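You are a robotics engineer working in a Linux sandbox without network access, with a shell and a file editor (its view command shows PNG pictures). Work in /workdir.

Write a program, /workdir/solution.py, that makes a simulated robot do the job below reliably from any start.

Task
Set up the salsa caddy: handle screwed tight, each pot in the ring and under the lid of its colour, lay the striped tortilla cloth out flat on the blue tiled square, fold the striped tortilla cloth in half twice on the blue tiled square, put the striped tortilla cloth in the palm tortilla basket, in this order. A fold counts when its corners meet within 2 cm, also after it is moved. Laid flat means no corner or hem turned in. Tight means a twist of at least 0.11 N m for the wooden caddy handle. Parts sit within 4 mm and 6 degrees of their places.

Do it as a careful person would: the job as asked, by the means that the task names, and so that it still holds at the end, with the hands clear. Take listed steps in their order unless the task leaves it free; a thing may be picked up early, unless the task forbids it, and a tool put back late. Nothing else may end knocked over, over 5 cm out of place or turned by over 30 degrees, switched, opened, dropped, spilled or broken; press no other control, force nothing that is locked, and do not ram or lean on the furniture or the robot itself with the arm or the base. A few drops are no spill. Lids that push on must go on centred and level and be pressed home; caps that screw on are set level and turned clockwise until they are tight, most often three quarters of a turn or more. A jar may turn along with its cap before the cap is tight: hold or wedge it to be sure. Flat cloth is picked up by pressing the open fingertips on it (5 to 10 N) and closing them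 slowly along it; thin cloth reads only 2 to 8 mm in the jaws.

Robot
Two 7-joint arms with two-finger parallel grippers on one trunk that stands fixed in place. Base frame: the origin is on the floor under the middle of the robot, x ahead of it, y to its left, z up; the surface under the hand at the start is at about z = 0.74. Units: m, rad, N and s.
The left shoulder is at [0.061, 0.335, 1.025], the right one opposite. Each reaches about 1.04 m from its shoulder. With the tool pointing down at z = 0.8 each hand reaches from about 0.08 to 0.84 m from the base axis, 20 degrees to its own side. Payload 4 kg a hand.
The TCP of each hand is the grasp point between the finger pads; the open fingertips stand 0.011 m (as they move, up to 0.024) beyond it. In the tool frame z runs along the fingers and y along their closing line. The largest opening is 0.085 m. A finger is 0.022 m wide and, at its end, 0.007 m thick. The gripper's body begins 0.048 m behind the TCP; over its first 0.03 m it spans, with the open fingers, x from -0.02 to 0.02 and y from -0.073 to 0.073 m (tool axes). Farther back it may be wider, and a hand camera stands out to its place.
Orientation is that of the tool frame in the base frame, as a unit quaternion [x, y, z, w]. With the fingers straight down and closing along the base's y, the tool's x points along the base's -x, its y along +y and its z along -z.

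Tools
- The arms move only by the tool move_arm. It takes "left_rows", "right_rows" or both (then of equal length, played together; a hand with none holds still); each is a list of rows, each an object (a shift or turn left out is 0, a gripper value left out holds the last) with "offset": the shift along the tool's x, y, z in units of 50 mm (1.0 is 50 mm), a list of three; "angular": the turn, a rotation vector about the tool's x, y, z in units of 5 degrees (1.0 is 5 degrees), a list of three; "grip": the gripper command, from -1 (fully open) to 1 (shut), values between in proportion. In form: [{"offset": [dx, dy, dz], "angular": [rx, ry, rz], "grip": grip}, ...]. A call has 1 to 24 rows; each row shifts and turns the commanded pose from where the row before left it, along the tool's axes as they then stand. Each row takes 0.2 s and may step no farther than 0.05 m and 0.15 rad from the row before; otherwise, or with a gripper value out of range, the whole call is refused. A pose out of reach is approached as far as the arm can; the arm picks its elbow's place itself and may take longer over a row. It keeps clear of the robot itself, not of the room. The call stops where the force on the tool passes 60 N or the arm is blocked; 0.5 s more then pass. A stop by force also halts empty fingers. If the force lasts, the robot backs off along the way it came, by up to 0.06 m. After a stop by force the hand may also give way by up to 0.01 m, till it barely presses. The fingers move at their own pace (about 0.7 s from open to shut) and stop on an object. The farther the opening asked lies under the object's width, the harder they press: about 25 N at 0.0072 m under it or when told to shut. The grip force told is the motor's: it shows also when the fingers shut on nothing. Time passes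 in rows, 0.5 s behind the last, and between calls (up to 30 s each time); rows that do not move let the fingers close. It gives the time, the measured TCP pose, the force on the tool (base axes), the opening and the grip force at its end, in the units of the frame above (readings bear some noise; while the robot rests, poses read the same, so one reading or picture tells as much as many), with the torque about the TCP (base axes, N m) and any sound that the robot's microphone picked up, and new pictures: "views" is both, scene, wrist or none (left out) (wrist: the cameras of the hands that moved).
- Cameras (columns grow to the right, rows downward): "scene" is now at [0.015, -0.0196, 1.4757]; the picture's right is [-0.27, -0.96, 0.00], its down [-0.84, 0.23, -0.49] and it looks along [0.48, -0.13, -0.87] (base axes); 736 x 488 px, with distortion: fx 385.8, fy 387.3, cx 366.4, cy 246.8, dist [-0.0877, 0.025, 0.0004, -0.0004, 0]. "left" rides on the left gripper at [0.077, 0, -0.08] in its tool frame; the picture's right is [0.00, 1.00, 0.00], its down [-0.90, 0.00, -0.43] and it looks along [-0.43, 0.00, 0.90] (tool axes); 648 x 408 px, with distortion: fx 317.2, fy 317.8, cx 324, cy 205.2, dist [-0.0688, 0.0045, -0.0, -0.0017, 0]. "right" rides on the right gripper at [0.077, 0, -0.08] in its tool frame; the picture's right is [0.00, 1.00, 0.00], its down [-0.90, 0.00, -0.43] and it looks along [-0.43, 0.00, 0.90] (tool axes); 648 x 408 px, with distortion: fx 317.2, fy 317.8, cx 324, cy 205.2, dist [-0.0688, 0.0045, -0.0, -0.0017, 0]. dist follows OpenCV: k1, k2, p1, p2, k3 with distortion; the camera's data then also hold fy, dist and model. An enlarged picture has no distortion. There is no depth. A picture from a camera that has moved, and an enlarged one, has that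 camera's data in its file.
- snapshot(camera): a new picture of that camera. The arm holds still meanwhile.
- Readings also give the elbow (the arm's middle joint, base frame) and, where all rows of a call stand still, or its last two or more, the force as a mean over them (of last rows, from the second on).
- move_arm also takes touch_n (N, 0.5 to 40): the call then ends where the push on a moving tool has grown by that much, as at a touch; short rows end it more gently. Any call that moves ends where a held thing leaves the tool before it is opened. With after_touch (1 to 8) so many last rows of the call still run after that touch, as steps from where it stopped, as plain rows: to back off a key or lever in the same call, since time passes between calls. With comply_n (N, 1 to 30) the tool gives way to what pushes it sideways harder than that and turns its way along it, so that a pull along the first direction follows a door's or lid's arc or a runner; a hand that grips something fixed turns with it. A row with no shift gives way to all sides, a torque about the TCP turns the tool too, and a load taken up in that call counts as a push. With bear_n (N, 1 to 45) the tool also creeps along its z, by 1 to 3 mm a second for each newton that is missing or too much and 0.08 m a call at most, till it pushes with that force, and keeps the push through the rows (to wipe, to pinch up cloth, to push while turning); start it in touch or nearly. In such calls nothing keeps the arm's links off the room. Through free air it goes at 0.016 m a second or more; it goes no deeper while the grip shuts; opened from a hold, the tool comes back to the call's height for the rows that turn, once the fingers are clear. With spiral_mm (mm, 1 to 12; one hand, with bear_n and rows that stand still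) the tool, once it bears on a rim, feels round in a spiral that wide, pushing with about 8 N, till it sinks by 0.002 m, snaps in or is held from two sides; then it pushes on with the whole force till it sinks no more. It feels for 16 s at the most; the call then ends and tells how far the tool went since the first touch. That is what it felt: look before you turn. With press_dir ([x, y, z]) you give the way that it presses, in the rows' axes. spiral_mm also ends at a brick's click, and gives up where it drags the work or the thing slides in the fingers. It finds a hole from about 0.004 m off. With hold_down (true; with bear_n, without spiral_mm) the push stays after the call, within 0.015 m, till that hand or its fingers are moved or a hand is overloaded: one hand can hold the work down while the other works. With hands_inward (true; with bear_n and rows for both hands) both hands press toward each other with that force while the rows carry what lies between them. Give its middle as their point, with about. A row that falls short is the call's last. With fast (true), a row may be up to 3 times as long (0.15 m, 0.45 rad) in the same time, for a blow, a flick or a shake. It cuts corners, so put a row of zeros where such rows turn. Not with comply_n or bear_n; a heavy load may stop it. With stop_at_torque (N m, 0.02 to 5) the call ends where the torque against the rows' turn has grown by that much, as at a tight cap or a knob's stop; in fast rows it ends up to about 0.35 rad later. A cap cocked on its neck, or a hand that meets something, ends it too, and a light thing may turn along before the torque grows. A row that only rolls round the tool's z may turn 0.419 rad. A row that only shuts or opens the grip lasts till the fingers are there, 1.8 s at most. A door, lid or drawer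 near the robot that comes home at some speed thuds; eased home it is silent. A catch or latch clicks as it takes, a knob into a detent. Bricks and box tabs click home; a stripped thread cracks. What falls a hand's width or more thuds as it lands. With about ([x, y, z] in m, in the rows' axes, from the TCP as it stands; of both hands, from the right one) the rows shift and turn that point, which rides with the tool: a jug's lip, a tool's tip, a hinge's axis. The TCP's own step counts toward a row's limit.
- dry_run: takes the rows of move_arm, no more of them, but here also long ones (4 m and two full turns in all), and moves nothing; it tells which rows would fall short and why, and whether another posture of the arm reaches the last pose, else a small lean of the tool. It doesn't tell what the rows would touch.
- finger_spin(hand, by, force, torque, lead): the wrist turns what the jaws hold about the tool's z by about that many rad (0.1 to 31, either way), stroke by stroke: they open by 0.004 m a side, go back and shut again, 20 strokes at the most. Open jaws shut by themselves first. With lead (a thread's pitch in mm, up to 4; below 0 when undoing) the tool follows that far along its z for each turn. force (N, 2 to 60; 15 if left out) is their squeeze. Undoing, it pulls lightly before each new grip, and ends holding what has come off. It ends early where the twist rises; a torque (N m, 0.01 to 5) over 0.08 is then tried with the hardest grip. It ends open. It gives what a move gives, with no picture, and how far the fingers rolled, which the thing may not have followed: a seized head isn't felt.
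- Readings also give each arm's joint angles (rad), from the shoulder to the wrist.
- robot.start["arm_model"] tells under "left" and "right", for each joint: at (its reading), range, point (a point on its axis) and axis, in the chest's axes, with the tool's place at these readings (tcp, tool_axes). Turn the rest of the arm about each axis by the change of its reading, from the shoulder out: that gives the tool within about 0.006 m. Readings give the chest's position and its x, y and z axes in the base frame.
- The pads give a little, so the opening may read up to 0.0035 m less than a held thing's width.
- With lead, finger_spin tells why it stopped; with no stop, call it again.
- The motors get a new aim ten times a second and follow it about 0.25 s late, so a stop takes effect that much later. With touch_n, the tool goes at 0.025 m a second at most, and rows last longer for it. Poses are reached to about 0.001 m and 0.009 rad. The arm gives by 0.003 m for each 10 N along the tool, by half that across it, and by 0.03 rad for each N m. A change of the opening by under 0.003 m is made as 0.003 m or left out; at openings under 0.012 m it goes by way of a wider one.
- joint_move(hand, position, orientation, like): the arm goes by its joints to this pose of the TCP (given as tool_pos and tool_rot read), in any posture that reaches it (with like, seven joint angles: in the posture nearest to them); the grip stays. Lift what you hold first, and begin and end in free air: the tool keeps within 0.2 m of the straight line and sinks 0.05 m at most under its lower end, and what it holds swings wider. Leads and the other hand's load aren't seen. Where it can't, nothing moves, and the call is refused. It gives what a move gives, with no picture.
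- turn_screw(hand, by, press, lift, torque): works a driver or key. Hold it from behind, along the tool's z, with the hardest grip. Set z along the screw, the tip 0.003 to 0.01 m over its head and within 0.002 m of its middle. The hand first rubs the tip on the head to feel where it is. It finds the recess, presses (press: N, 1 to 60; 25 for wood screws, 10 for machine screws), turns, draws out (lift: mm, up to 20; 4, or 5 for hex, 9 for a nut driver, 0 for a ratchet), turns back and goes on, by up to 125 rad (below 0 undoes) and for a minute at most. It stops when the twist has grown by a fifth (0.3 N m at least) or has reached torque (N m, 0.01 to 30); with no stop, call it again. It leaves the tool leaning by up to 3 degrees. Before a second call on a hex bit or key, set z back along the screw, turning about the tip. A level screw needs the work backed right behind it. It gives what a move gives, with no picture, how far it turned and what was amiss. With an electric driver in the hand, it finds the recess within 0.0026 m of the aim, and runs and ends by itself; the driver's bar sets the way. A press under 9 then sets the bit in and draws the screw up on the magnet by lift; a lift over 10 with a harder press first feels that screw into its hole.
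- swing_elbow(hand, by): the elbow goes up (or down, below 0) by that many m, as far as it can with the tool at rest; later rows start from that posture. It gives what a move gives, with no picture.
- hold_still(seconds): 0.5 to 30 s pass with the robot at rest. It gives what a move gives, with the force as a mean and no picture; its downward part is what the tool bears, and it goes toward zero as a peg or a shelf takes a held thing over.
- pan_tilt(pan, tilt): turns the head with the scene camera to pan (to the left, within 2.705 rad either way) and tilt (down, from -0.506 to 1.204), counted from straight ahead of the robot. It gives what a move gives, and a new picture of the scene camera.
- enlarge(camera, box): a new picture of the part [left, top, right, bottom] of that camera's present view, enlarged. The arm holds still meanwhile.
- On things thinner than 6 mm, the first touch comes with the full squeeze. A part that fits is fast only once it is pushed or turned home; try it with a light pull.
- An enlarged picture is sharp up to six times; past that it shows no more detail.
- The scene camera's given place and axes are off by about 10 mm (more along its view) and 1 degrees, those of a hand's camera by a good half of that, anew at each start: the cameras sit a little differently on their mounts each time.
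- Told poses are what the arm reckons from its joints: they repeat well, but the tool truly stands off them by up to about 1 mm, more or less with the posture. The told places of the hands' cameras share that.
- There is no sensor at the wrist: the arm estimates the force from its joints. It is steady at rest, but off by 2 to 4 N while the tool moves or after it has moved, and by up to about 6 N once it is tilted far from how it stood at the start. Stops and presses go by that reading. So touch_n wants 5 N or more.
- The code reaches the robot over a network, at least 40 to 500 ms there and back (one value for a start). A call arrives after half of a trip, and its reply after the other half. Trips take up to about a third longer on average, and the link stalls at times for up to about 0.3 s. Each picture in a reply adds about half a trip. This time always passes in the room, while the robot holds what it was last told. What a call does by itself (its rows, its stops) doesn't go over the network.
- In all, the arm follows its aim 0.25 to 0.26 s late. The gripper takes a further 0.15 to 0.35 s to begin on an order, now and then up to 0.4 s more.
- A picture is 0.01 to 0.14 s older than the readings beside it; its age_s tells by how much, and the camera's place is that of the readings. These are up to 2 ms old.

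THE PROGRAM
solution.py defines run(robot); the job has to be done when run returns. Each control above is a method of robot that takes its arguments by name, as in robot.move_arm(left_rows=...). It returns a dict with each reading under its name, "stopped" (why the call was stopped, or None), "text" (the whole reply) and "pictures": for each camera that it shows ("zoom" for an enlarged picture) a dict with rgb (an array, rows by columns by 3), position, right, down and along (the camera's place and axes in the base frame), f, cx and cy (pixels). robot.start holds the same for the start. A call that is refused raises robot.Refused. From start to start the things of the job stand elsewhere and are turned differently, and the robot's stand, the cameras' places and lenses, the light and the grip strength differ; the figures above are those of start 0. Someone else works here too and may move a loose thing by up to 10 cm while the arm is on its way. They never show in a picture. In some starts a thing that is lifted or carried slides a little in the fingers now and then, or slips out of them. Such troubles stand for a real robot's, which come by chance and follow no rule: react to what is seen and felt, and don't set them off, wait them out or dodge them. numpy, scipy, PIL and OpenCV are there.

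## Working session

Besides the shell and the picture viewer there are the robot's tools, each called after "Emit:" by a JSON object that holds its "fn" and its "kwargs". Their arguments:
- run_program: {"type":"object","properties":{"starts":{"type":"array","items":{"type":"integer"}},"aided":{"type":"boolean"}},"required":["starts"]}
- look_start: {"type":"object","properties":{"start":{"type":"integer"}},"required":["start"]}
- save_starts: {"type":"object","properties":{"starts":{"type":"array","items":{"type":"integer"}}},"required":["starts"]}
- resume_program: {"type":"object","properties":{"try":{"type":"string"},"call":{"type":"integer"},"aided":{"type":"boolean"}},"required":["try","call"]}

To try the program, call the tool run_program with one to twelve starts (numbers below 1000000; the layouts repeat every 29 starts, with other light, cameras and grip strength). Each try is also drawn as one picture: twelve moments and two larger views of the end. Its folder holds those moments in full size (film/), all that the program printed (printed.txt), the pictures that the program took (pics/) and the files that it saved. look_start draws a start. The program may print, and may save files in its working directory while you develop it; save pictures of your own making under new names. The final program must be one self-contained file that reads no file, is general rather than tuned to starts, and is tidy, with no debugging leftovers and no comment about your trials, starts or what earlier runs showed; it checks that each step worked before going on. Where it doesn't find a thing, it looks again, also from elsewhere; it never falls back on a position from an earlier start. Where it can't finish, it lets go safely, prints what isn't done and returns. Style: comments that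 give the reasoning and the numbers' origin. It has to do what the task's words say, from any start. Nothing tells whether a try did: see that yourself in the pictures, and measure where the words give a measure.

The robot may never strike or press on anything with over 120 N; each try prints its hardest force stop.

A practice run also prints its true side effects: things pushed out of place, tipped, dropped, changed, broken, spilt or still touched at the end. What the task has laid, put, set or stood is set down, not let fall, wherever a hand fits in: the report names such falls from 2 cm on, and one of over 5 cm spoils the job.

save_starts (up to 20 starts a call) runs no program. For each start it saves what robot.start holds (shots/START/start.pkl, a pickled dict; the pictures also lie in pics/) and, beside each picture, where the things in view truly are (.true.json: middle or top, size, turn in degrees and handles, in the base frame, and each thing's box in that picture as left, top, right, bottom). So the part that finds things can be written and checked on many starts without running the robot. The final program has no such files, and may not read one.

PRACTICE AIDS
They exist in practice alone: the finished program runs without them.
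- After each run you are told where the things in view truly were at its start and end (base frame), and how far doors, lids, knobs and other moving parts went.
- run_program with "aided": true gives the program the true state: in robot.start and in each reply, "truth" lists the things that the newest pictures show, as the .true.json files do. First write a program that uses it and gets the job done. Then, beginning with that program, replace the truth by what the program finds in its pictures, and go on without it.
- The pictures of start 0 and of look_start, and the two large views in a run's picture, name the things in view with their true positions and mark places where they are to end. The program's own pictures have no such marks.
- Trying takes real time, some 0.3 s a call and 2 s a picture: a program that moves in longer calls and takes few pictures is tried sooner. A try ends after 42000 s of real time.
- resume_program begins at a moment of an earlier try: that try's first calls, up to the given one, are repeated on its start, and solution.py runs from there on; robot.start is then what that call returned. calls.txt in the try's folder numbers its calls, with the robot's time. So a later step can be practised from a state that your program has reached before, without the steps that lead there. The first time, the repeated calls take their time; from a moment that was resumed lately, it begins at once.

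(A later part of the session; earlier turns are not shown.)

```bash
cd /workdir/dev; cat src/60_cloth.py | head -420
```

```text
# ---------------------------------------------------------------- the cloth's steps

# Ways of laying hanging cloth down, as (x from where its middle is to lie, height of the fingertips).
# They begin at a shallow slope, so that the lower hem is dragged into trailing, and go on at
# 45 degrees, at which the cloth neither slides nor piles up.
LAY_WHOLE = [(-0.18, 0.258), (-0.09, 0.218), (0.058, 0.055), (0.088, 0.025), (0.076, 0.004)]
# A loose layer or a curled corner that lands on the slippery tiles tucks under all the same. Drawn
# up over the table's front edge, 0.215 m from the square's middle, or the basket's rim, it must trail.
WHOLE_OVER_EDGE = [(-0.255, 0.29, 0.3), (-0.255, 0.19, 0.3), (-0.09, 0.13), (0.05, 0.04)] + LAY_WHOLE[-2:]
FOLD_OVER_EDGE = [(-0.245, 0.175, 0.4), (-0.245, 0.06, 0.4), (-0.19, 0.025, 0.4), (0.04, 0.012, 0.4)]
LAY_IN_BASKET = [(-0.115, 0.2), (-0.115, 0.145), (-0.025, 0.095), (0.057, 0.022), (0.066, 0.013)]
LIP = 0.008                 # the lower layer sticks out so far after the first fold, of the 2 cm allowed
SHAPES = [(CLOTH, CLOTH), (CLOTH, (CLOTH + LIP) / 2), (CLOTH / 2, (CLOTH + LIP) / 2)]       # after 0, 1 and 2 folds


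class ClothJob:
    """Spreads the cloth on the square, folds it twice and puts it in the basket."""

    def __init__(self, rig, square, caddy_centre):
        self.rig, self.square = rig, square
        self.stand_back()
        self.beside = [Block(Frame(caddy_centre), 2 * radius, radius, height)       # base with pots, knobs, handle
                       for radius, height in ((BASE_RADIUS, 0.065), (0.073, 0.085), (0.015, 0.143))]
        self.beside += find_board(rig.zoom(square.world((-0.08, -0.3)), 0.22), square)
        # The cloth has 0.027 m to spare on each side of the square; use them to leave the fingers room.
        hem = square.world(np.linspace((-CLOTH / 2, -CLOTH / 2), (CLOTH / 2, -CLOTH / 2), 30))
        crowding = 0.045 - min(block.outside(hem).min() for block in self.beside)
        self.spot = Frame(square.world((0, np.clip(crowding, 0, 0.014))), square.yaw)
        note("board", [(square.local(b.frame.centre), b.straight) for b in self.beside[3:]], crowding)
        self.basket = None
        self.lead = np.zeros(2)     # the side at which the hem that was held last has come to lie

    @property
    def blocks(self):
        """What the hands must keep off: also all that stands 0.055 m or more behind the square."""
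        return self.beside + [self.basket, Block(Frame(self.square.world((0.53, 0)), self.square.yaw), 0.6, 0, 0.27)]

    # ---- looking

    def stand_back(self):
        """Take both hands out of the head's view of the square."""
        rig = self.rig
        if min(rig.pos(hand)[2] for hand in HANDS) < TABLE + 0.19:
            rig.move(Leg({hand: within_reach(hand, *rig.raised(hand, 0.2)) for hand in HANDS}))
        rig.move(Leg({hand: reaching(hand, above((0.46, 0.6 * self.square.centre[1] + 0.38 * SIDE[hand]), 0.31), np.pi)
                      for hand in HANDS}))
        for hand in HANDS:
            rig.unwind(hand)

    def views_of(self, xy):
        """Views of a place left of the square: the head's, then the left hand's from two sides."""
        yield self.rig.zoom(xy, 0.3)
        for shift in (0.0, 0.08):
            yield self.rig.look_from("left", xy + (shift, -shift), 0.45)

    def look_at_basket(self):
        near = self.square.world((-0.06, 0.32))
        for view in self.views_of(near):
            self.basket = find_basket(view, near)
            if self.basket:
                return
        raise Trouble("the basket was not seen")

    def look(self):
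        """The cloth on and about the square, or None if it is not there."""
        self.stand_back()
        view = self.rig.zoom(self.square.world((0.02, 0.02)), 0.29)
        keep_look(view)
        try:
            return Sheet(view, Chart(self.square, (-0.21, 0.25), (-0.25, 0.3), 0.0015), self.beside)
        except Trouble:
            return None

    def lies_with(self, sheet, folds, shrunk=0.0):
        """Whether the cloth lies on the square in the shape that so many true folds give it. Layers
        that miss each other by the 2 cm allowed make a side 1 cm longer, and add 0.017 to the share
        that lies open. Pinches that were given up may have `shrunk` it by so much at each side."""
        return (sheet is not None and np.abs(self.square.local(sheet.edge)).max() < SQUARE / 2
                and np.abs(sheet.sides + shrunk - np.tile(SHAPES[folds], 2)).max() < (0.01 if folds else 0.016) + shrunk
                and sheet.blunt.max() < (0.0115 if folds else 0.01)
                and (0.96 - 8 * shrunk) / 2 ** folds < sheet.open < 1 / 2 ** folds + 0.017)

    def lies_in_basket(self):
        self.stand_back()
        view = self.rig.look_from("left", self.basket.frame.centre, 0.33)
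        keep_look(view)
        try:
            sheet = Sheet(view, Chart(self.basket.frame, (-0.14, 0.14), (-0.14, 0.14), 0.0015), (), 0.01, fabric_on_weave)
        except Trouble:
            return False
        note_sheet(self, sheet)
        return np.abs(sheet.sides - CLOTH / 2).max() < 0.02 and self.basket.outside(sheet.edge).max() < 0.005

    # ---- spreading

    def trail(self, xy, yaw, opening=PINCH):
        """Hang the cloth up by one place and drag it down across the square, which draws a corner out behind."""
        rig, hand = self.rig, "left"
        rig.move(Leg({hand: tips_at(hand, xy, 0.17, yaw)}, opening=opening), Leg({hand: tips_at(hand, xy, 0.014, yaw)}, 0.12))
        if not pinch(rig, {hand: tips_at(hand, xy, 0, yaw)}):
            raise Trouble("the pinch got no cloth")
        rig.go(hand, tips_at(hand, xy + 0.1 * (self.spot.centre - xy), 0.32, yaw), 0.18)
        self.drag_down(hand)

    def drag_down(self, hand):
        start, end = self.spot.world([(-0.15, -0.07), (0.12, 0.1)])
        yaw = np.pi - 0.6 * SIDE[hand]
        self.rig.move(Leg({hand: tips_at(hand, self.spot.world((0.03, 0.08)), 0.41, yaw)}, 0.18),
                      Leg({hand: tips_at(hand, start, 0.39, yaw)}, 0.12))
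        check_hold(self.rig, [hand])
        self.rig.move(*(Leg({hand: tips_at(hand, start + share * (end - start), 0.39 - 0.38 * share, yaw)}, 0.15)
                        for share in (0.25, 0.5, 0.75, 1)))
        self.rig.move(Leg({hand: None}, opening=PINCH, rows=4), Leg({hand: tips_at(hand, end, 0.2, yaw)}, 0.15))

    def trail_by_any(self, grips, opening=PINCH):
        """Trail the cloth by the first of these (place, yaw) at which the left hand has room."""
        for xy, yaw in grips:
            for turn in sorted((yaw, yaw + np.pi), key=lambda angle: abs(wrist_turn("left", xy, angle))):
                if room("left", tips_at("left", xy, 0, turn), self.blocks) > 0.012 and abs(wrist_turn("left", xy, turn)) < 2.7:
                    return self.trail(xy, turn, opening)
        raise Trouble("there is no room for a hand at the cloth")

    def fetch(self):
        """Bring the cloth to the square from wherever it lies."""
        chart = Chart(self.square, (-0.22, 0.45), (-0.3, 0.6), 0.002)
        for view in self.views_of(self.square.world((0.12, 0.33))):
            stripes = find_stripes(view, chart, 0.03)
            if stripes is not None:
                break
        else:
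            raise Trouble("the cloth was not seen")
        # Seen from straight above, the heap's unknown height no longer shifts it.
        closer = find_stripes(self.rig.look_from("left", stripes.mean(axis=0), 0.33), chart, 0.03)
        stripes = stripes if closer is None else closer
        middle = stripes.mean(axis=0) + 0.015 * unit(self.square.centre - stripes.mean(axis=0))
        self.trail_by_any(((xy, np.pi) for xy in [middle] + sorted(stripes[::10], key=lambda xy: dist(xy, middle))), 0.05)

    def plan_spread(self, places, inward):
        """The pair that takes the cloth by two places, and the direction (+1: away from the robot)
        in which it is then laid: the held hem goes first, so that its tuck opens outward."""
        plans = []
        for left, right in (places, places[::-1]):
            start = station(left, right)
            way = -np.sign(toward(start[2]) @ inward)
            if abs(start[2]) < CROSSED:
                route = stations(self.spot, start[3], [(-0.19 * way, 0.3), (0.12 * way, 0.004)])
                plans.append((Pair(self.rig, self.blocks, [start] + route), way))
        return max(plans, key=lambda plan: plan[0].margin + 0.002 * plan[1])

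    def spread(self, pair, way, over_edge):
        """Hang the cloth up by two places, draw it taut between them and lay it down on the square."""
        rig, span = self.rig, pair.place[3]
        pair.come_down()
        if not pair.pinch(pair.place):
            pair.smooth_out(pair.place)
            raise Trouble("a pinch got no cloth")
        hang = np.hypot(CLOTH, CLOTH - span)        # down to the farthest corner
        pair.lift(0.16, stations(self.spot, span, [(-0.04 * way, hang + 0.02)])[0])
        if span < CLOTH - 2 * INSET - 0.015:
            taut = pair.glide([altered(pair.place, CLOTH - 2 * INSET)], 0.015, touch_n=5)
            span = dist(*(rig.pos(hand) + fingertips(0) * rig.rot(hand)[:, 2] for hand in HANDS)) - 0.01 * taut
            note("stretched", taut, span, [rig.opening(hand) for hand in HANDS])
            check_hold(rig, HANDS)
            pair.glide([altered(pair.place, span)])
        path = [(way * x, z) for x, z in [(-0.19, hang - 0.008)] + LAY_WHOLE]
        pair.glide(stations(self.spot, span, WHOLE_OVER_EDGE if over_edge else path))
        check_hold(rig, HANDS)
        # The last step back has brushed the hem outward; the hands go on and apart as they open.
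        pair.smooth_out(stations(self.spot, span + 0.008, [(0.12 * way, 0.004)])[0])

    def plan_stretch(self, sheet, side):
        """The pair that presses on the outermost 8 mm at both ends of a hem, and the station at
        which it has that hem taut, and drawn out toward its place on the square."""
        first, second = sheet.corners[side], sheet.corners[(side + 1) % 4]
        hem = Frame(first, heading(second - first))
        local = hem.local(sheet.edge)
        reach = local[np.abs(local[:, 1]) < 0.016, 0]
        low, high = reach.min(), reach.max()
        places = hem.world([(low - 0.003, 0.012), (high + 0.003, 0.012)])
        shares = 0.003 + np.maximum([low, dist(first, second) - high], 0)       # the blunter end goes farther
        apart = np.clip(CLOTH + 0.006 - (high - low), 0.012, 0.045) * shares / shares.sum() * [-1, 1]
        short = CLOTH / 2 - 0.012 - (places - self.spot.centre) @ toward(self.spot.yaw + (side + 1) * np.pi / 2)
        goals = places + np.outer(apart, hem.axes[0]) - np.outer(np.maximum(short, 0.002), hem.axes[1])
        routes = [[station(*places[::order]), station(*goals[::order])] for order in (1, -1)]
        return max(((Pair(self.rig, self.blocks, route), route[1]) for route in routes if abs(route[0][2]) < CROSSED),
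                   key=lambda plan: plan[0].margin)

    def stretch(self, sheet, done):
        """Stretch the shortest hem that is not yet `done`. That pulls out pleats, and the kinks that
        pinches leave near corners, which no hanging undoes. Returns whether there was one to stretch."""
        lack = CLOTH - np.linalg.norm(sheet.ends - np.roll(sheet.ends, -1, axis=0), axis=1)
        beyond = [np.max((self.spot.centre - sheet.ends) @ toward(self.spot.yaw + (side + 1) * np.pi / 2)) - CLOTH / 2
                  for side in range(4)]
        need = np.maximum(lack, np.subtract(beyond, 0.006))
        for side in np.argsort(-need):
            if need[side] > 0.014 and side not in done:        # a smooth hem measures up to 0.012 short
                done.add(side)
                pair, end = self.plan_stretch(sheet, side)
                note("act", "S%d:%d%s" % (side, need[side] * 1000, "" if pair.margin > 0.002 else "x"))
                if pair.margin > 0.002:
                    pair.come_down(0.005)
                    pair.slide(end, 9)
                    pair.leave()
                    return True
        return False

    def open_further(self, sheet, idle):
        """Spread the cloth by its best handhold, or trail it if it has none. The hem that was held
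        last may lie turned in, which can't be told by its looks; its marks are lowered. The more
        rounds have been `idle`, the more chance has a say, so that a vain choice is not made for ever."""
        luck = np.random.default_rng(len(sheet.edge))
        chance = 0.03 + idle * (0.06 if sheet.open < 0.75 else 0.03)
        inset = INSET - min(0.008, 0.004 * idle) * (sheet.open < 0.6)       # farther out, a pinch takes fewer layers
        nearly = sheet.open > 0.8       # then it is to go over the edge, which it can't by its near hem
        holds = [(mark + 0.2 * min(self.lead @ inward, 0) - 0.25 * nearly * max(self.spot.axes[0] @ inward, 0)
                  + chance * luck.normal(), places, inward) for mark, places, inward in sheet.handholds(inset)]
        least, self.lead = 3 * chance * luck.random(), np.zeros(2)
        for mark, places, inward in sorted(holds, key=lambda hold: -hold[0])[:8]:
            if mark > least and dist(*places) > 0.075:
                pair, way = self.plan_spread(places, inward)
                note("hold", mark, self.square.local(places).tolist(), way, pair.margin)
                if pair.margin > 0.004:
                    self.lead = way * self.spot.axes[0]
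                    return self.spread(pair, way, nearly and way > 0)
        tips = sorted(sheet.tips, key=lambda tip: -tip.true - 4 * dist(tip.point, sheet.centre) + 2 * chance * luck.normal())
        note("trail")
        return self.trail_by_any([(tip.point + 0.055 * tip.inward, heading(tip.inward) + np.pi / 2) for tip in tips]
                                 + [(sheet.centre, np.pi)])

    def flatten(self):
        best, idle, done = 0, 0, set()
        for _ in range(ROUNDS):
            sheet = self.look()
            self.look_at_basket()
            note_sheet(self, sheet)
            try:
                if sheet is None or np.abs(self.square.local(sheet.centre)).max() > SQUARE / 2:
                    self.fetch()
                elif sheet.open > 0.78 and sheet.blunt.max() < 0.025 and self.stretch(sheet, done):
                    continue
                elif self.lies_with(sheet, 0):
                    return sheet
                else:
                    best, idle = (sheet.open, 0) if sheet.open > best + 0.03 or idle > 4 else (best, idle + 1)
                    done.clear()
                    self.open_further(sheet, idle)
            except Trouble as trouble:
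                print(f"flatten: {trouble}")
                self.recover()
        raise Trouble("the cloth did not come to lie flat")

    def recover(self):
        """After a slip or a stop: lay down what a hand still holds, and free both hands."""
        rig = self.rig
        holding = [hand for hand in HANDS if HELD < rig.opening(hand) < 0.011 and rig.pos(hand)[2] > TABLE + 0.07][:1]
        free = [hand for hand in HANDS if hand not in holding]
        rig.move(Leg(dict.fromkeys(free), opening=PINCH, rows=4))
        rig.move(Leg({hand: within_reach(hand, *rig.raised(hand, 0.3 if holding else 0.2)) for hand in HANDS}))
        apart = np.append(rig.pos("left")[:2] - rig.pos("right")[:2], 0)
        shift = unit(apart) * max(0.0, 0.28 - np.linalg.norm(apart)) / len(free)
        rig.move(Leg({hand: within_reach(hand, *rig.shifted(hand, SIDE[hand] * shift)) for hand in free}))
        for hand in free:
            rig.home(hand)
        for hand in holding:
            self.drag_down(hand)

    # ---- folding

    def carry_doubled(self, start, paths, force, opening, least, shift=(0, 0)):
        """Pinch the cloth at a station, let it hang from there, and lay it down along the paths,
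        each of which comes with its frame. If the left jaws read under `least`, the ridge is
        smoothed out again instead. Returns whether the cloth was carried."""
        route = [place for frame, path in paths for place in stations(frame, start[3] - 0.001, path)]
        pair = Pair(self.rig, self.blocks, [start, route[0], altered(route[-1], height=0.05)])
        pair.come_down(opening)
        if not pair.pinch(start + [*shift, 0, 0, 0, 0], force) or self.rig.opening("left") < least:
            pair.smooth_out(start, opening + 0.01)
            return False
        peek(self.rig)
        pair.lift(route[0][4], route[0])
        peek(self.rig)
        pair.glide(route[1:], 0.1)
        check_hold(self.rig, HANDS)
        pair.let_go(0.022)
        return True

    def fold_first(self, sheet, wider, _):
        """A pinch holds the cloth doubled, so a hem that is carried over comes down turned in.
        Instead the cloth is pinched on the line of the fold: its halves then hang side by side,
        and are laid down together."""
        left, right = sheet.corners[[0, 1]].mean(axis=0), sheet.corners[[2, 3]].mean(axis=0)
        start = station(left + 0.026 * unit(right - left), right + 0.026 * unit(left - right))
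        start[:2] -= LIP / 2 * toward(start[2])
        # They take a bend to the right about their inner end, which brings the next fold across the robot.
        pivot, yaw = self.square.world((-0.125, -0.1)), self.square.yaw
        bend = [Frame(pivot + 0.14 * toward(yaw + np.pi / 2 - turn), yaw - turn) for turn in np.linspace(0, 1.2, 7)]
        paths = [(Frame(self.square.world((0, 0.04)), yaw), FOLD_OVER_EDGE[:2]),
                 *((frame, [(0, 0.04, 0.2)]) for frame in bend), (bend[-1], [(0.035, 0.012, 0.1)])]
        return self.carry_doubled(start, paths, 8, PINCH + wider, HELD)

    def fold_second(self, sheet, wider, least):
        """The left side is the open one. Fingertips drag only the layer that they touch, so there
        they stand on the lower layer's lip; its ridge takes the upper layer up with it."""
        left, right = sheet.corners[[0, 1]].mean(axis=0), sheet.corners[[2, 3]].mean(axis=0)
        start = station(left + 0.01 * unit(right - left), right + 0.016 * unit(left - right))
        return self.carry_doubled(start, [(self.spot, FOLD_OVER_EDGE)], 8, PINCH + wider, HELD)

    def put_away(self, sheet, wider, least):
        """Take the packet by its last fold. The inner fingers stay in place while the outer ones
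        push the fold up against them, so that the layers don't slide on each other."""
        self.look_at_basket()
        left, _, _, right = sheet.corners
        across, opening = unit(left - right), PINCH + wider
        start = station(left - 0.022 * across, right + 0.018 * across)
        start[:2] -= (opening / 2 - 0.017) * toward(start[2])
        return self.carry_doubled(start, [(self.basket.frame, LAY_IN_BASKET)], 8, opening, least,
                                  (0.003 - opening / 2) * toward(start[2]))

    def do(self):
        """The three steps. A missed pinch leaves the cloth as it was, and is tried again with wider
        jaws; in the end a thin one is taken too, and the next look decides."""
        try:
            sheet = self.flatten()
            for folds, step in enumerate((self.fold_first, self.fold_second, self.put_away)):
                for wider, least in ((0, DOUBLE), (0.005, DOUBLE), (0.01, HELD)):
                    if not self.lies_with(sheet, folds, shrunk=wider):
                        raise Trouble(f"the cloth does not lie true after {folds} folds")
                    carried = step(sheet, wider, least)
                    note("act", "F%d%s" % (folds + 1, "" if carried else "x"))
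                    sheet = self.look()
                    note_sheet(self, sheet)
                    if carried:
                        break
            if not self.lies_in_basket():
                raise Trouble("the cloth is not seen folded in the basket")
        except Trouble:
            self.recover()
            raise
```

```bash
cd /workdir/dev; cat src/00_head.py src/20_motion.py src/90_main.py; diff src_092/60_cloth.py src/60_cloth.py
```

```text
"""Set up the salsa caddy, then spread, fold and put away the tortilla cloth."""
import contextlib
import functools
import itertools

import cv2
import numpy as np
from scipy import ndimage
from scipy.optimize import least_squares
from scipy.spatial.transform import Rotation

cv2.setNumThreads(1)

TABLE = 0.74                # height of the work top, from the task
UP = np.array([0.0, 0.0, 1.0])
HANDS = ("left", "right")
SIDE = {"left": 1, "right": -1}


class Trouble(Exception):
    """A step did not work; the message says what was seen or felt."""


class Slipped(Trouble):
    """What a hand held has left it."""


class FellShort(Trouble):
    """An arm did not get all the way to a pose."""


# ---------------------------------------------------------------- geometry

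def unit(v):
    v = np.asarray(v, float)
    return v / np.maximum(np.linalg.norm(v, axis=-1, keepdims=True), 1e-12)


def dist(a, b):
    """Distance in the plane of the table."""
    return float(np.hypot(a[0] - b[0], a[1] - b[1]))


def heading(v):
    return float(np.arctan2(v[1], v[0]))


def toward(angle):
    return np.array([np.cos(angle), np.sin(angle)])


def wrap(angle, period=2 * np.pi):
    return (angle + period / 2) % period - period / 2


def above(xy, height):
    """The point that stands `height` over the table at xy."""
    xy = np.asarray(xy, float)[..., :2]
    return np.concatenate([xy, np.full(xy.shape[:-1] + (1,), TABLE + height)], axis=-1)


def turned(rotvec):
    return Rotation.from_rotvec(rotvec).as_matrix()


def rotvec_of(matrix):
    return Rotation.from_matrix(matrix).as_rotvec()


def swing(a, b):
    """Rotation vector of the shortest turn that takes direction a to b."""
    axis = np.cross(a, b)
    return unit(axis) * np.arctan2(np.linalg.norm(axis), np.dot(a, b))


class Frame:
    """A place and a turn on the table."""

    def __init__(self, centre, yaw=0.0):
        self.centre, self.yaw = np.array(centre[:2], float), float(yaw)
        self.axes = np.array([toward(yaw), toward(yaw + np.pi / 2)])

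    def world(self, local):
        return self.centre + np.asarray(local, float) @ self.axes

    def local(self, point):
        return (np.asarray(point, float)[..., :2] - self.centre) @ self.axes.T


class Chart:
    """A map of a part of the table: rows run along the frame's x, columns along its y."""

    def __init__(self, frame, x_range, y_range, cell):
        self.frame, self.cell = frame, cell
        self.origin = np.array([x_range[0], y_range[0]])
        grid = np.meshgrid(np.arange(*x_range, cell), np.arange(*y_range, cell), indexing="ij")
        self.xy = frame.world(np.stack(grid, axis=-1)).astype(np.float32)

    def point(self, row_col):
        return self.frame.world(self.origin + np.asarray(row_col, float) * self.cell)

    def index(self, point):
        return (self.frame.local(point) - self.origin) / self.cell

    def read(self, layer, points):
        """Values of a layer of this chart at points of the table; 0 outside it."""
        where = np.moveaxis(self.index(points), -1, 0)
        return ndimage.map_coordinates(layer.astype(np.float32, copy=False), where, order=1)


def disc(radius):
    return cv2.getStructuringElement(cv2.MORPH_ELLIPSE, (2 * radius + 1, 2 * radius + 1))


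def opened(mask, radius):
    return cv2.morphologyEx(mask.astype(np.uint8), cv2.MORPH_OPEN, disc(radius)) > 0


def closed(mask, radius):
    return cv2.morphologyEx(mask.astype(np.uint8), cv2.MORPH_CLOSE, disc(radius)) > 0


def grown(mask, radius):
    return cv2.dilate(mask.astype(np.uint8), disc(radius)) > 0


def main_blob(mask, weight=None):
    """The connected part of a mask that holds the most weight (the most cells, if none)."""
    labels, count = ndimage.label(mask)
    if count == 0:
        return mask
    sums = ndimage.sum(mask if weight is None else weight, labels, np.arange(1, count + 1))
    return labels == 1 + np.argmax(sums)


def outline(mask):
    """(row, column) points round the largest blob of a mask."""
    contours, _ = cv2.findContours(mask.astype(np.uint8), cv2.RETR_EXTERNAL, cv2.CHAIN_APPROX_NONE)
    return max(contours, key=cv2.contourArea)[:, 0, ::-1]


def bounding_box(points, near_yaw=0.0):
    """Smallest rectangle round points: its frame (within 45 degrees of near_yaw) and its sides."""
    _, _, angle = cv2.minAreaRect(np.asarray(points * 1000, np.float32))
    frame = Frame((0, 0), near_yaw + wrap(np.radians(angle) - near_yaw, np.pi / 2))
    local = frame.local(points)
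    low, high = local.min(axis=0), local.max(axis=0)
    return Frame(frame.world((low + high) / 2), frame.yaw), high - low


# ---------------------------------------------------------------- arms

OPEN = 0.085                # largest opening of a gripper
ROW_TIME = 0.2
CAMERA_AT = np.array([0.077, 0.0, -0.08])       # a hand's camera, in its tool frame
SHOULDER = {hand: np.array([0.06, 0.33 * SIDE[hand], 1.025]) for hand in HANDS}
WRIST_BACK = 0.31           # from the TCP back to the wrist's bend (arm_model)
WRIST_RANGE = (0.26, 0.725)     # from the shoulder: the elbow's ends give 0.243 and 0.735


def pointing_down(yaw, lean=(0, 0, 0)):
    """Tool orientation with the fingers down and closing across the direction `yaw`. The camera
    stands on the side opposite to `yaw` and looks that way. `lean` is a further rotation vector."""
    return turned(lean) @ turned(yaw * UP) @ np.diag([-1.0, 1.0, -1.0])


def fingertips(opening):
    """How far the fingertips stand beyond the TCP: they swing on 57 mm links, from 0.024 m shut
    to 0.011 m open."""
    return 0.024 - 0.057 + np.sqrt(0.057 ** 2 - ((opening - 0.012) / 2) ** 2)


def yaw_and_lean(rot):
    lean = swing(-UP, rot[:, 2])
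    return heading(-(turned(-lean) @ rot)[:, 0]), lean


def wrist_turn(hand, pos, yaw):
    """About how far from the middle of its range (+-3.05) the last joint stands at this yaw."""
    return wrap(yaw - np.pi - heading(np.asarray(pos)[:2] - SHOULDER[hand][:2]))


def within_reach(hand, place, rot, carried=(0, 0, 0), level_jaws=False):
    """The pose that has the tool's point `carried` at `place`, leaning from `rot` only as far as
    the arm's reach demands. With level_jaws it leans about the closing line, so that both
    fingertips stay at one height."""
    axis = rot[:, 1] if level_jaws else unit(np.cross(place - SHOULDER[hand], UP))
    angles = np.arange(-90, 91) * 0.01
    rots = turned(angles[:, None] * axis) @ rot
    reach = np.linalg.norm(place - rots @ np.add(carried, (0, 0, WRIST_BACK)) - SHOULDER[hand], axis=1)
    best = rots[np.argmin(1000 * np.abs(reach - np.clip(reach, *WRIST_RANGE)) + np.abs(angles))]
    return place - best @ carried, best


def reaching(hand, pos, yaw, lean=(0, 0, 0)):
    return within_reach(hand, pos, pointing_down(yaw, lean))


def looking(hand, eye, yaw=np.pi, lean=(0, 0, 0)):
    """The pose that puts the hand's camera at `eye`. Tipped by 0.25 rad, the part of its picture
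    that the fingers leave free is centred on what lies straight below; `lean` turns it from there."""
    return within_reach(hand, eye, pointing_down(yaw, lean) @ turned([0, 0.25, 0]), CAMERA_AT)


class Leg:
    """One straight stretch of a move. poses: {hand: (position, orientation) or None to stay};
    opening: of those hands' jaws, set at once, or (from, to) to go there evenly."""

    def __init__(self, poses, speed=0.22, opening=None, rows=1):
        self.poses, self.speed, self.opening, self.rows = poses, speed, opening, rows


class Rig:
    """The robot's controls, in terms of poses in the base frame."""

    def __init__(self, robot):
        self.robot, self.state = robot, robot.start
        self.mounts = {camera: np.zeros(6) for camera in ("scene",) + HANDS}
        self.head = robot.start["pictures"].get("scene")

    def call(self, control, **arguments):
        try:
            reply = getattr(self.robot, control)(**arguments)
        except self.robot.Refused as refusal:
            raise Trouble(f"{control} was refused: {refusal}") from None
        if "left_tool_pos" in reply:
            self.state = reply
        return reply

    def pos(self, hand):
        return np.array(self.state[f"{hand}_tool_pos"])

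    def rot(self, hand):
        return Rotation.from_quat(self.state[f"{hand}_tool_rot"]).as_matrix()

    def opening(self, hand):
        return self.state[f"{hand}_opening"]

    def force(self, hand):
        return np.array(self.state.get(f"{hand}_mean force", self.state[f"{hand}_ft_force"]))

    def shifted(self, hand, shift):
        return self.pos(hand) + shift, self.rot(hand)

    def raised(self, hand, height):
        """The present pose, moved up to `height` over the table if it is lower."""
        return self.shifted(hand, UP * max(0.0, TABLE + height - self.pos(hand)[2]))

    def rows(self, legs):
        """The rows of move_arm for these legs. Position, yaw and lean change evenly, and the yaw
        goes the way round that stays within the last joint's range."""
        hands = [hand for hand in HANDS if any(hand in leg.poses for leg in legs)]
        rows, now = {hand: [] for hand in hands}, {}
        for hand in hands:
            pos, (yaw, lean) = self.pos(hand), yaw_and_lean(self.rot(hand))
            by_joint = np.pi + heading(pos - SHOULDER[hand]) - SIDE[hand] * self.state[f"{hand}_joint angles"][6]
            now[hand] = np.concatenate([pos, [by_joint + wrap(yaw - by_joint)], lean])
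        for leg in legs:
            goal, count = dict(now), leg.rows
            for hand, pose in leg.poses.items():
                if pose is None:
                    continue
                yaw, lean = yaw_and_lean(pose[1])
                middle = np.pi + heading(pose[0] - SHOULDER[hand])
                yaw = now[hand][3] + wrap(yaw - now[hand][3])
                if abs(yaw - middle) > np.pi and abs(yaw - now[hand][3]) > 0.3:
                    yaw = middle + wrap(yaw - middle)
                goal[hand] = np.concatenate([pose[0], [yaw], lean])
                change = goal[hand] - now[hand]
                # The wrist keeps to the speed too: a quick lean swings the elbow, and the tool strays.
                way = max(np.linalg.norm(change[:3]), WRIST_BACK * np.linalg.norm(change[4:]))
                count = max(count, way / (leg.speed * ROW_TIME), np.linalg.norm(change[3:]) / 0.13)     # 0.15 rad is allowed
            count = int(np.ceil(count))
            for hand in hands:
                steps = np.linspace(now[hand], goal[hand], count + 1)
                for number, (a, b) in enumerate(zip(steps, steps[1:]), 1):
                    rot = pointing_down(a[3], a[4:])
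                    row = {"offset": (rot.T @ (b[:3] - a[:3]) / 0.05).tolist(),
                           "angular": (rotvec_of(rot.T @ pointing_down(b[3], b[4:])) / np.radians(5)).tolist()}
                    if leg.opening is not None and hand in leg.poses:
                        first, last = np.broadcast_to(leg.opening, 2)
                        width = first + (last - first) * number / count
                        row["grip"] = float(np.clip(1 - 2 * width / OPEN, -1, 1))
                    rows[hand].append(row)
            now = goal
        return rows

    def move(self, *legs, **options):
        """Run the legs. Returns whether a stop that was asked for (touch_n, stop_at_torque)
        ended them; any other stop, or a pose out of reach, raises Trouble."""
        rows = self.rows(legs)
        for first in range(0, len(next(iter(rows.values()))), 24):
            reply = self.call("move_arm", **{f"{hand}_rows": part[first:first + 24] for hand, part in rows.items()},
                              **options)
            if reply["stopped"] and "asked" in reply["stopped"]:
                return True
            if reply["stopped"]:
                raise (Slipped if "left the tool" in reply["stopped"] else Trouble)(reply["stopped"])
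            if "out of reach" in reply["text"]:
                raise FellShort("a pose was out of reach")
        return False

    def go(self, hand, pose=None, speed=0.22, opening=None, rows=1, **options):
        return self.move(Leg({hand: pose}, speed, opening, rows), **options)

    def home(self, hand):
        """High up beside the work, the elbow straight up, the last joint in mid-range."""
        if self.pos(hand)[2] < TABLE + 0.22:
            self.go(hand, reaching(hand, above(self.pos(hand), 0.24), *yaw_and_lean(self.rot(hand))))
        self.call("joint_move", hand=hand, position=[0.46, 0.40 * SIDE[hand], TABLE + 0.31],
                  orientation=Rotation.from_matrix(pointing_down(np.pi)).as_quat().tolist(),
                  like=[-0.17, 0.27, 0.0, 1.55, 0.0, 1.3, 0.17])

    def unwind(self, hand):
        """Work close to the shoulder winds the first joints up toward their ends; undo that."""
        angles = self.state[f"{hand}_joint angles"]
        if abs(angles[0]) > 1.5 or abs(angles[2]) > 0.7:
            self.home(hand)

    def snap(self, camera):
        return View(self.call("snapshot", camera=camera)["pictures"][camera], camera, self.mounts[camera])

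    def look_from(self, hand, xy, height, yaw=np.pi, lean=(0, 0, 0)):
        """The view of a hand's camera from this place, or from as near to it as the arm gets."""
        with contextlib.suppress(FellShort):
            self.go(hand, looking(hand, above(xy, height), yaw, lean), opening=OPEN)
        return self.snap(hand)

    def turn_head(self, xy):
        """Aim the scene camera, which stands 0.74 m over the table, at a point on it."""
        tilt = min(np.arctan2(0.74, np.hypot(*xy[:2])), 1.2)
        self.head = self.call("pan_tilt", pan=heading(xy), tilt=float(tilt))["pictures"]["scene"]
        return View(self.head, "scene", self.mounts["scene"])

    def zoom(self, xy, radius):
        """The scene camera's enlarged view of the table within `radius` of xy."""
        ring = above(xy[:2] + radius * toward(np.arange(8) * np.pi / 4).T, 0.02)
        pixels = View(self.head, "scene", self.mounts["scene"]).project(ring)
        size = np.array(self.head["rgb"].shape[1::-1])
        low, high = np.clip(pixels.min(axis=0), 0, size - 60), np.clip(pixels.max(axis=0), 60, size)
        box = [int(value) for value in (*low, *high)]
        return View(self.call("enlarge", camera="scene", box=box)["pictures"]["zoom"], "scene", self.mounts["scene"])


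# ---------------------------------------------------------------- the job

def find_workplace(rig):
    """Find the tiled square with the head, then use its stars to calibrate all three cameras."""
    for hand in HANDS:
        rig.home(hand)
    for aim in ((0.5, 0.0), (0.5, 0.25), (0.5, -0.25), (0.8, 0.0)):
        square = find_square(rig.turn_head(np.array(aim)))
        if square:
            break
    else:
        raise Trouble("the blue tiled square was not seen")
    rig.turn_head(square.world((0, 0.05)))
    views = [rig.zoom(square.centre, 0.25)]
    for hand in HANDS:
        views += [rig.look_from(hand, square.world((x, y * SIDE[hand])), height, np.pi + turn * SIDE[hand])
                  for x, y, height, turn in ((0, 0.03, 0.4, 1.57), (0, 0.15, 0.36, 0), (0.04, 0, 0.3, 0),
                                             (0, -0.15, 0.36, 0), (0, 0, 0.4, -1.57))]
        rig.home(hand)
    square, rig.mounts = calibrate(views, square)
    return square


def persist(step, *arguments, tries=4):
    """Run a step, which looks anew each time, until it works."""
    for left in range(tries - 1, -1, -1):
        try:
            return step(*arguments)
        except Trouble as trouble:
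            print(f"{step.__name__}: {trouble}")
            if not left:
                raise


def run(robot):
    rig = Rig(robot)
    undone = ["handle", *(f"{colour} {kind}" for kind in ("pot", "lid") for colour in COLOURS), "cloth"]
    try:
        square = persist(find_workplace, rig)
        caddy = Caddy(rig, square)
        persist(caddy.mount_handle)
        undone.remove("handle")
        for colour, kind in itertools.product(persist(caddy.order), ("pot", "lid")):
            persist(caddy.place, kind, colour)
            undone.remove(f"{colour} {kind}")
        rig.home(caddy.hand)
        persist(ClothJob(rig, square, caddy.layout.stud).do)
        undone.remove("cloth")
    except Trouble:
        print("Not done:", ", ".join(undone))
    for hand in HANDS:
        rig.go(hand, opening=OPEN)
        rig.home(hand)
12c12,13
< SHAPES = [(CLOTH, CLOTH), (CLOTH, CLOTH / 2), (CLOTH / 2, CLOTH / 2)]       # after 0, 1 and 2 folds
---
> LIP = 0.008                 # the lower layer sticks out so far after the first fold, of the 2 cm allowed
> SHAPES = [(CLOTH, CLOTH), (CLOTH, (CLOTH + LIP) / 2), (CLOTH / 2, (CLOTH + LIP) / 2)]       # after 0, 1 and 2 folds
73c74
<     def lies_with(self, sheet, folds):
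---
>     def lies_with(self, sheet, folds, shrunk=0.0):
76c77
<         that lies open."""
---
>         that lies open. Pinches that were given up may have `shrunk` it by so much at each side."""
78c79
<                 and np.abs(sheet.sides - np.tile(SHAPES[folds], 2)).max() < (0.01 if folds else 0.016)
---
>                 and np.abs(sheet.sides + shrunk - np.tile(SHAPES[folds], 2)).max() < (0.01 if folds else 0.016) + shrunk
80c81
<                 and 0.96 / 2 ** folds < sheet.open < 1 / 2 ** folds + 0.017)
---
>                 and (0.96 - 8 * shrunk) / 2 ** folds < sheet.open < 1 / 2 ** folds + 0.017)
291a293
>         start[:2] -= LIP / 2 * toward(start[2])
300,301c302,303
<         """The left side is the open one. The lower layer gets into the pinch there only if that is
<         far in, and pressed hard."""
---
>         """The left side is the open one. Fingertips drag only the layer that they touch, so there
>         they stand on the lower layer's lip; its ridge takes the upper layer up with it."""
303,304c305,306
<         start = station(left + 0.036 * unit(right - left), right + 0.016 * unit(left - right))
<         return self.carry_doubled(start, [(self.spot, FOLD_OVER_EDGE)], 16, PINCH + wider, least)
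---
>         start = station(left + 0.01 * unit(right - left), right + 0.016 * unit(left - right))
>         return self.carry_doubled(start, [(self.spot, FOLD_OVER_EDGE)], 8, PINCH + wider, HELD)
308,309c310
<         push the fold up against them, so that the layers don't slide on each other. They take
<         0.032 m of it, since the inner layer's fold may lie 0.015 m short of the outer one's."""
---
>         push the fold up against them, so that the layers don't slide on each other."""
312,314c313,315
<         across, opening = unit(left - right), 0.048 + wider
<         start = station(left - 0.028 * across, right + 0.018 * across)
<         start[:2] -= (opening / 2 - 0.016) * toward(start[2])
---
>         across, opening = unit(left - right), PINCH + wider
>         start = station(left - 0.022 * across, right + 0.018 * across)
>         start[:2] -= (opening / 2 - 0.017) * toward(start[2])
316c317
<                                   (0.002 - opening / 2) * toward(start[2]))
---
>                                   (0.003 - opening / 2) * toward(start[2]))
325c326
<                     if not self.lies_with(sheet, folds):
---
>                     if not self.lies_with(sheet, folds, shrunk=wider):
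```

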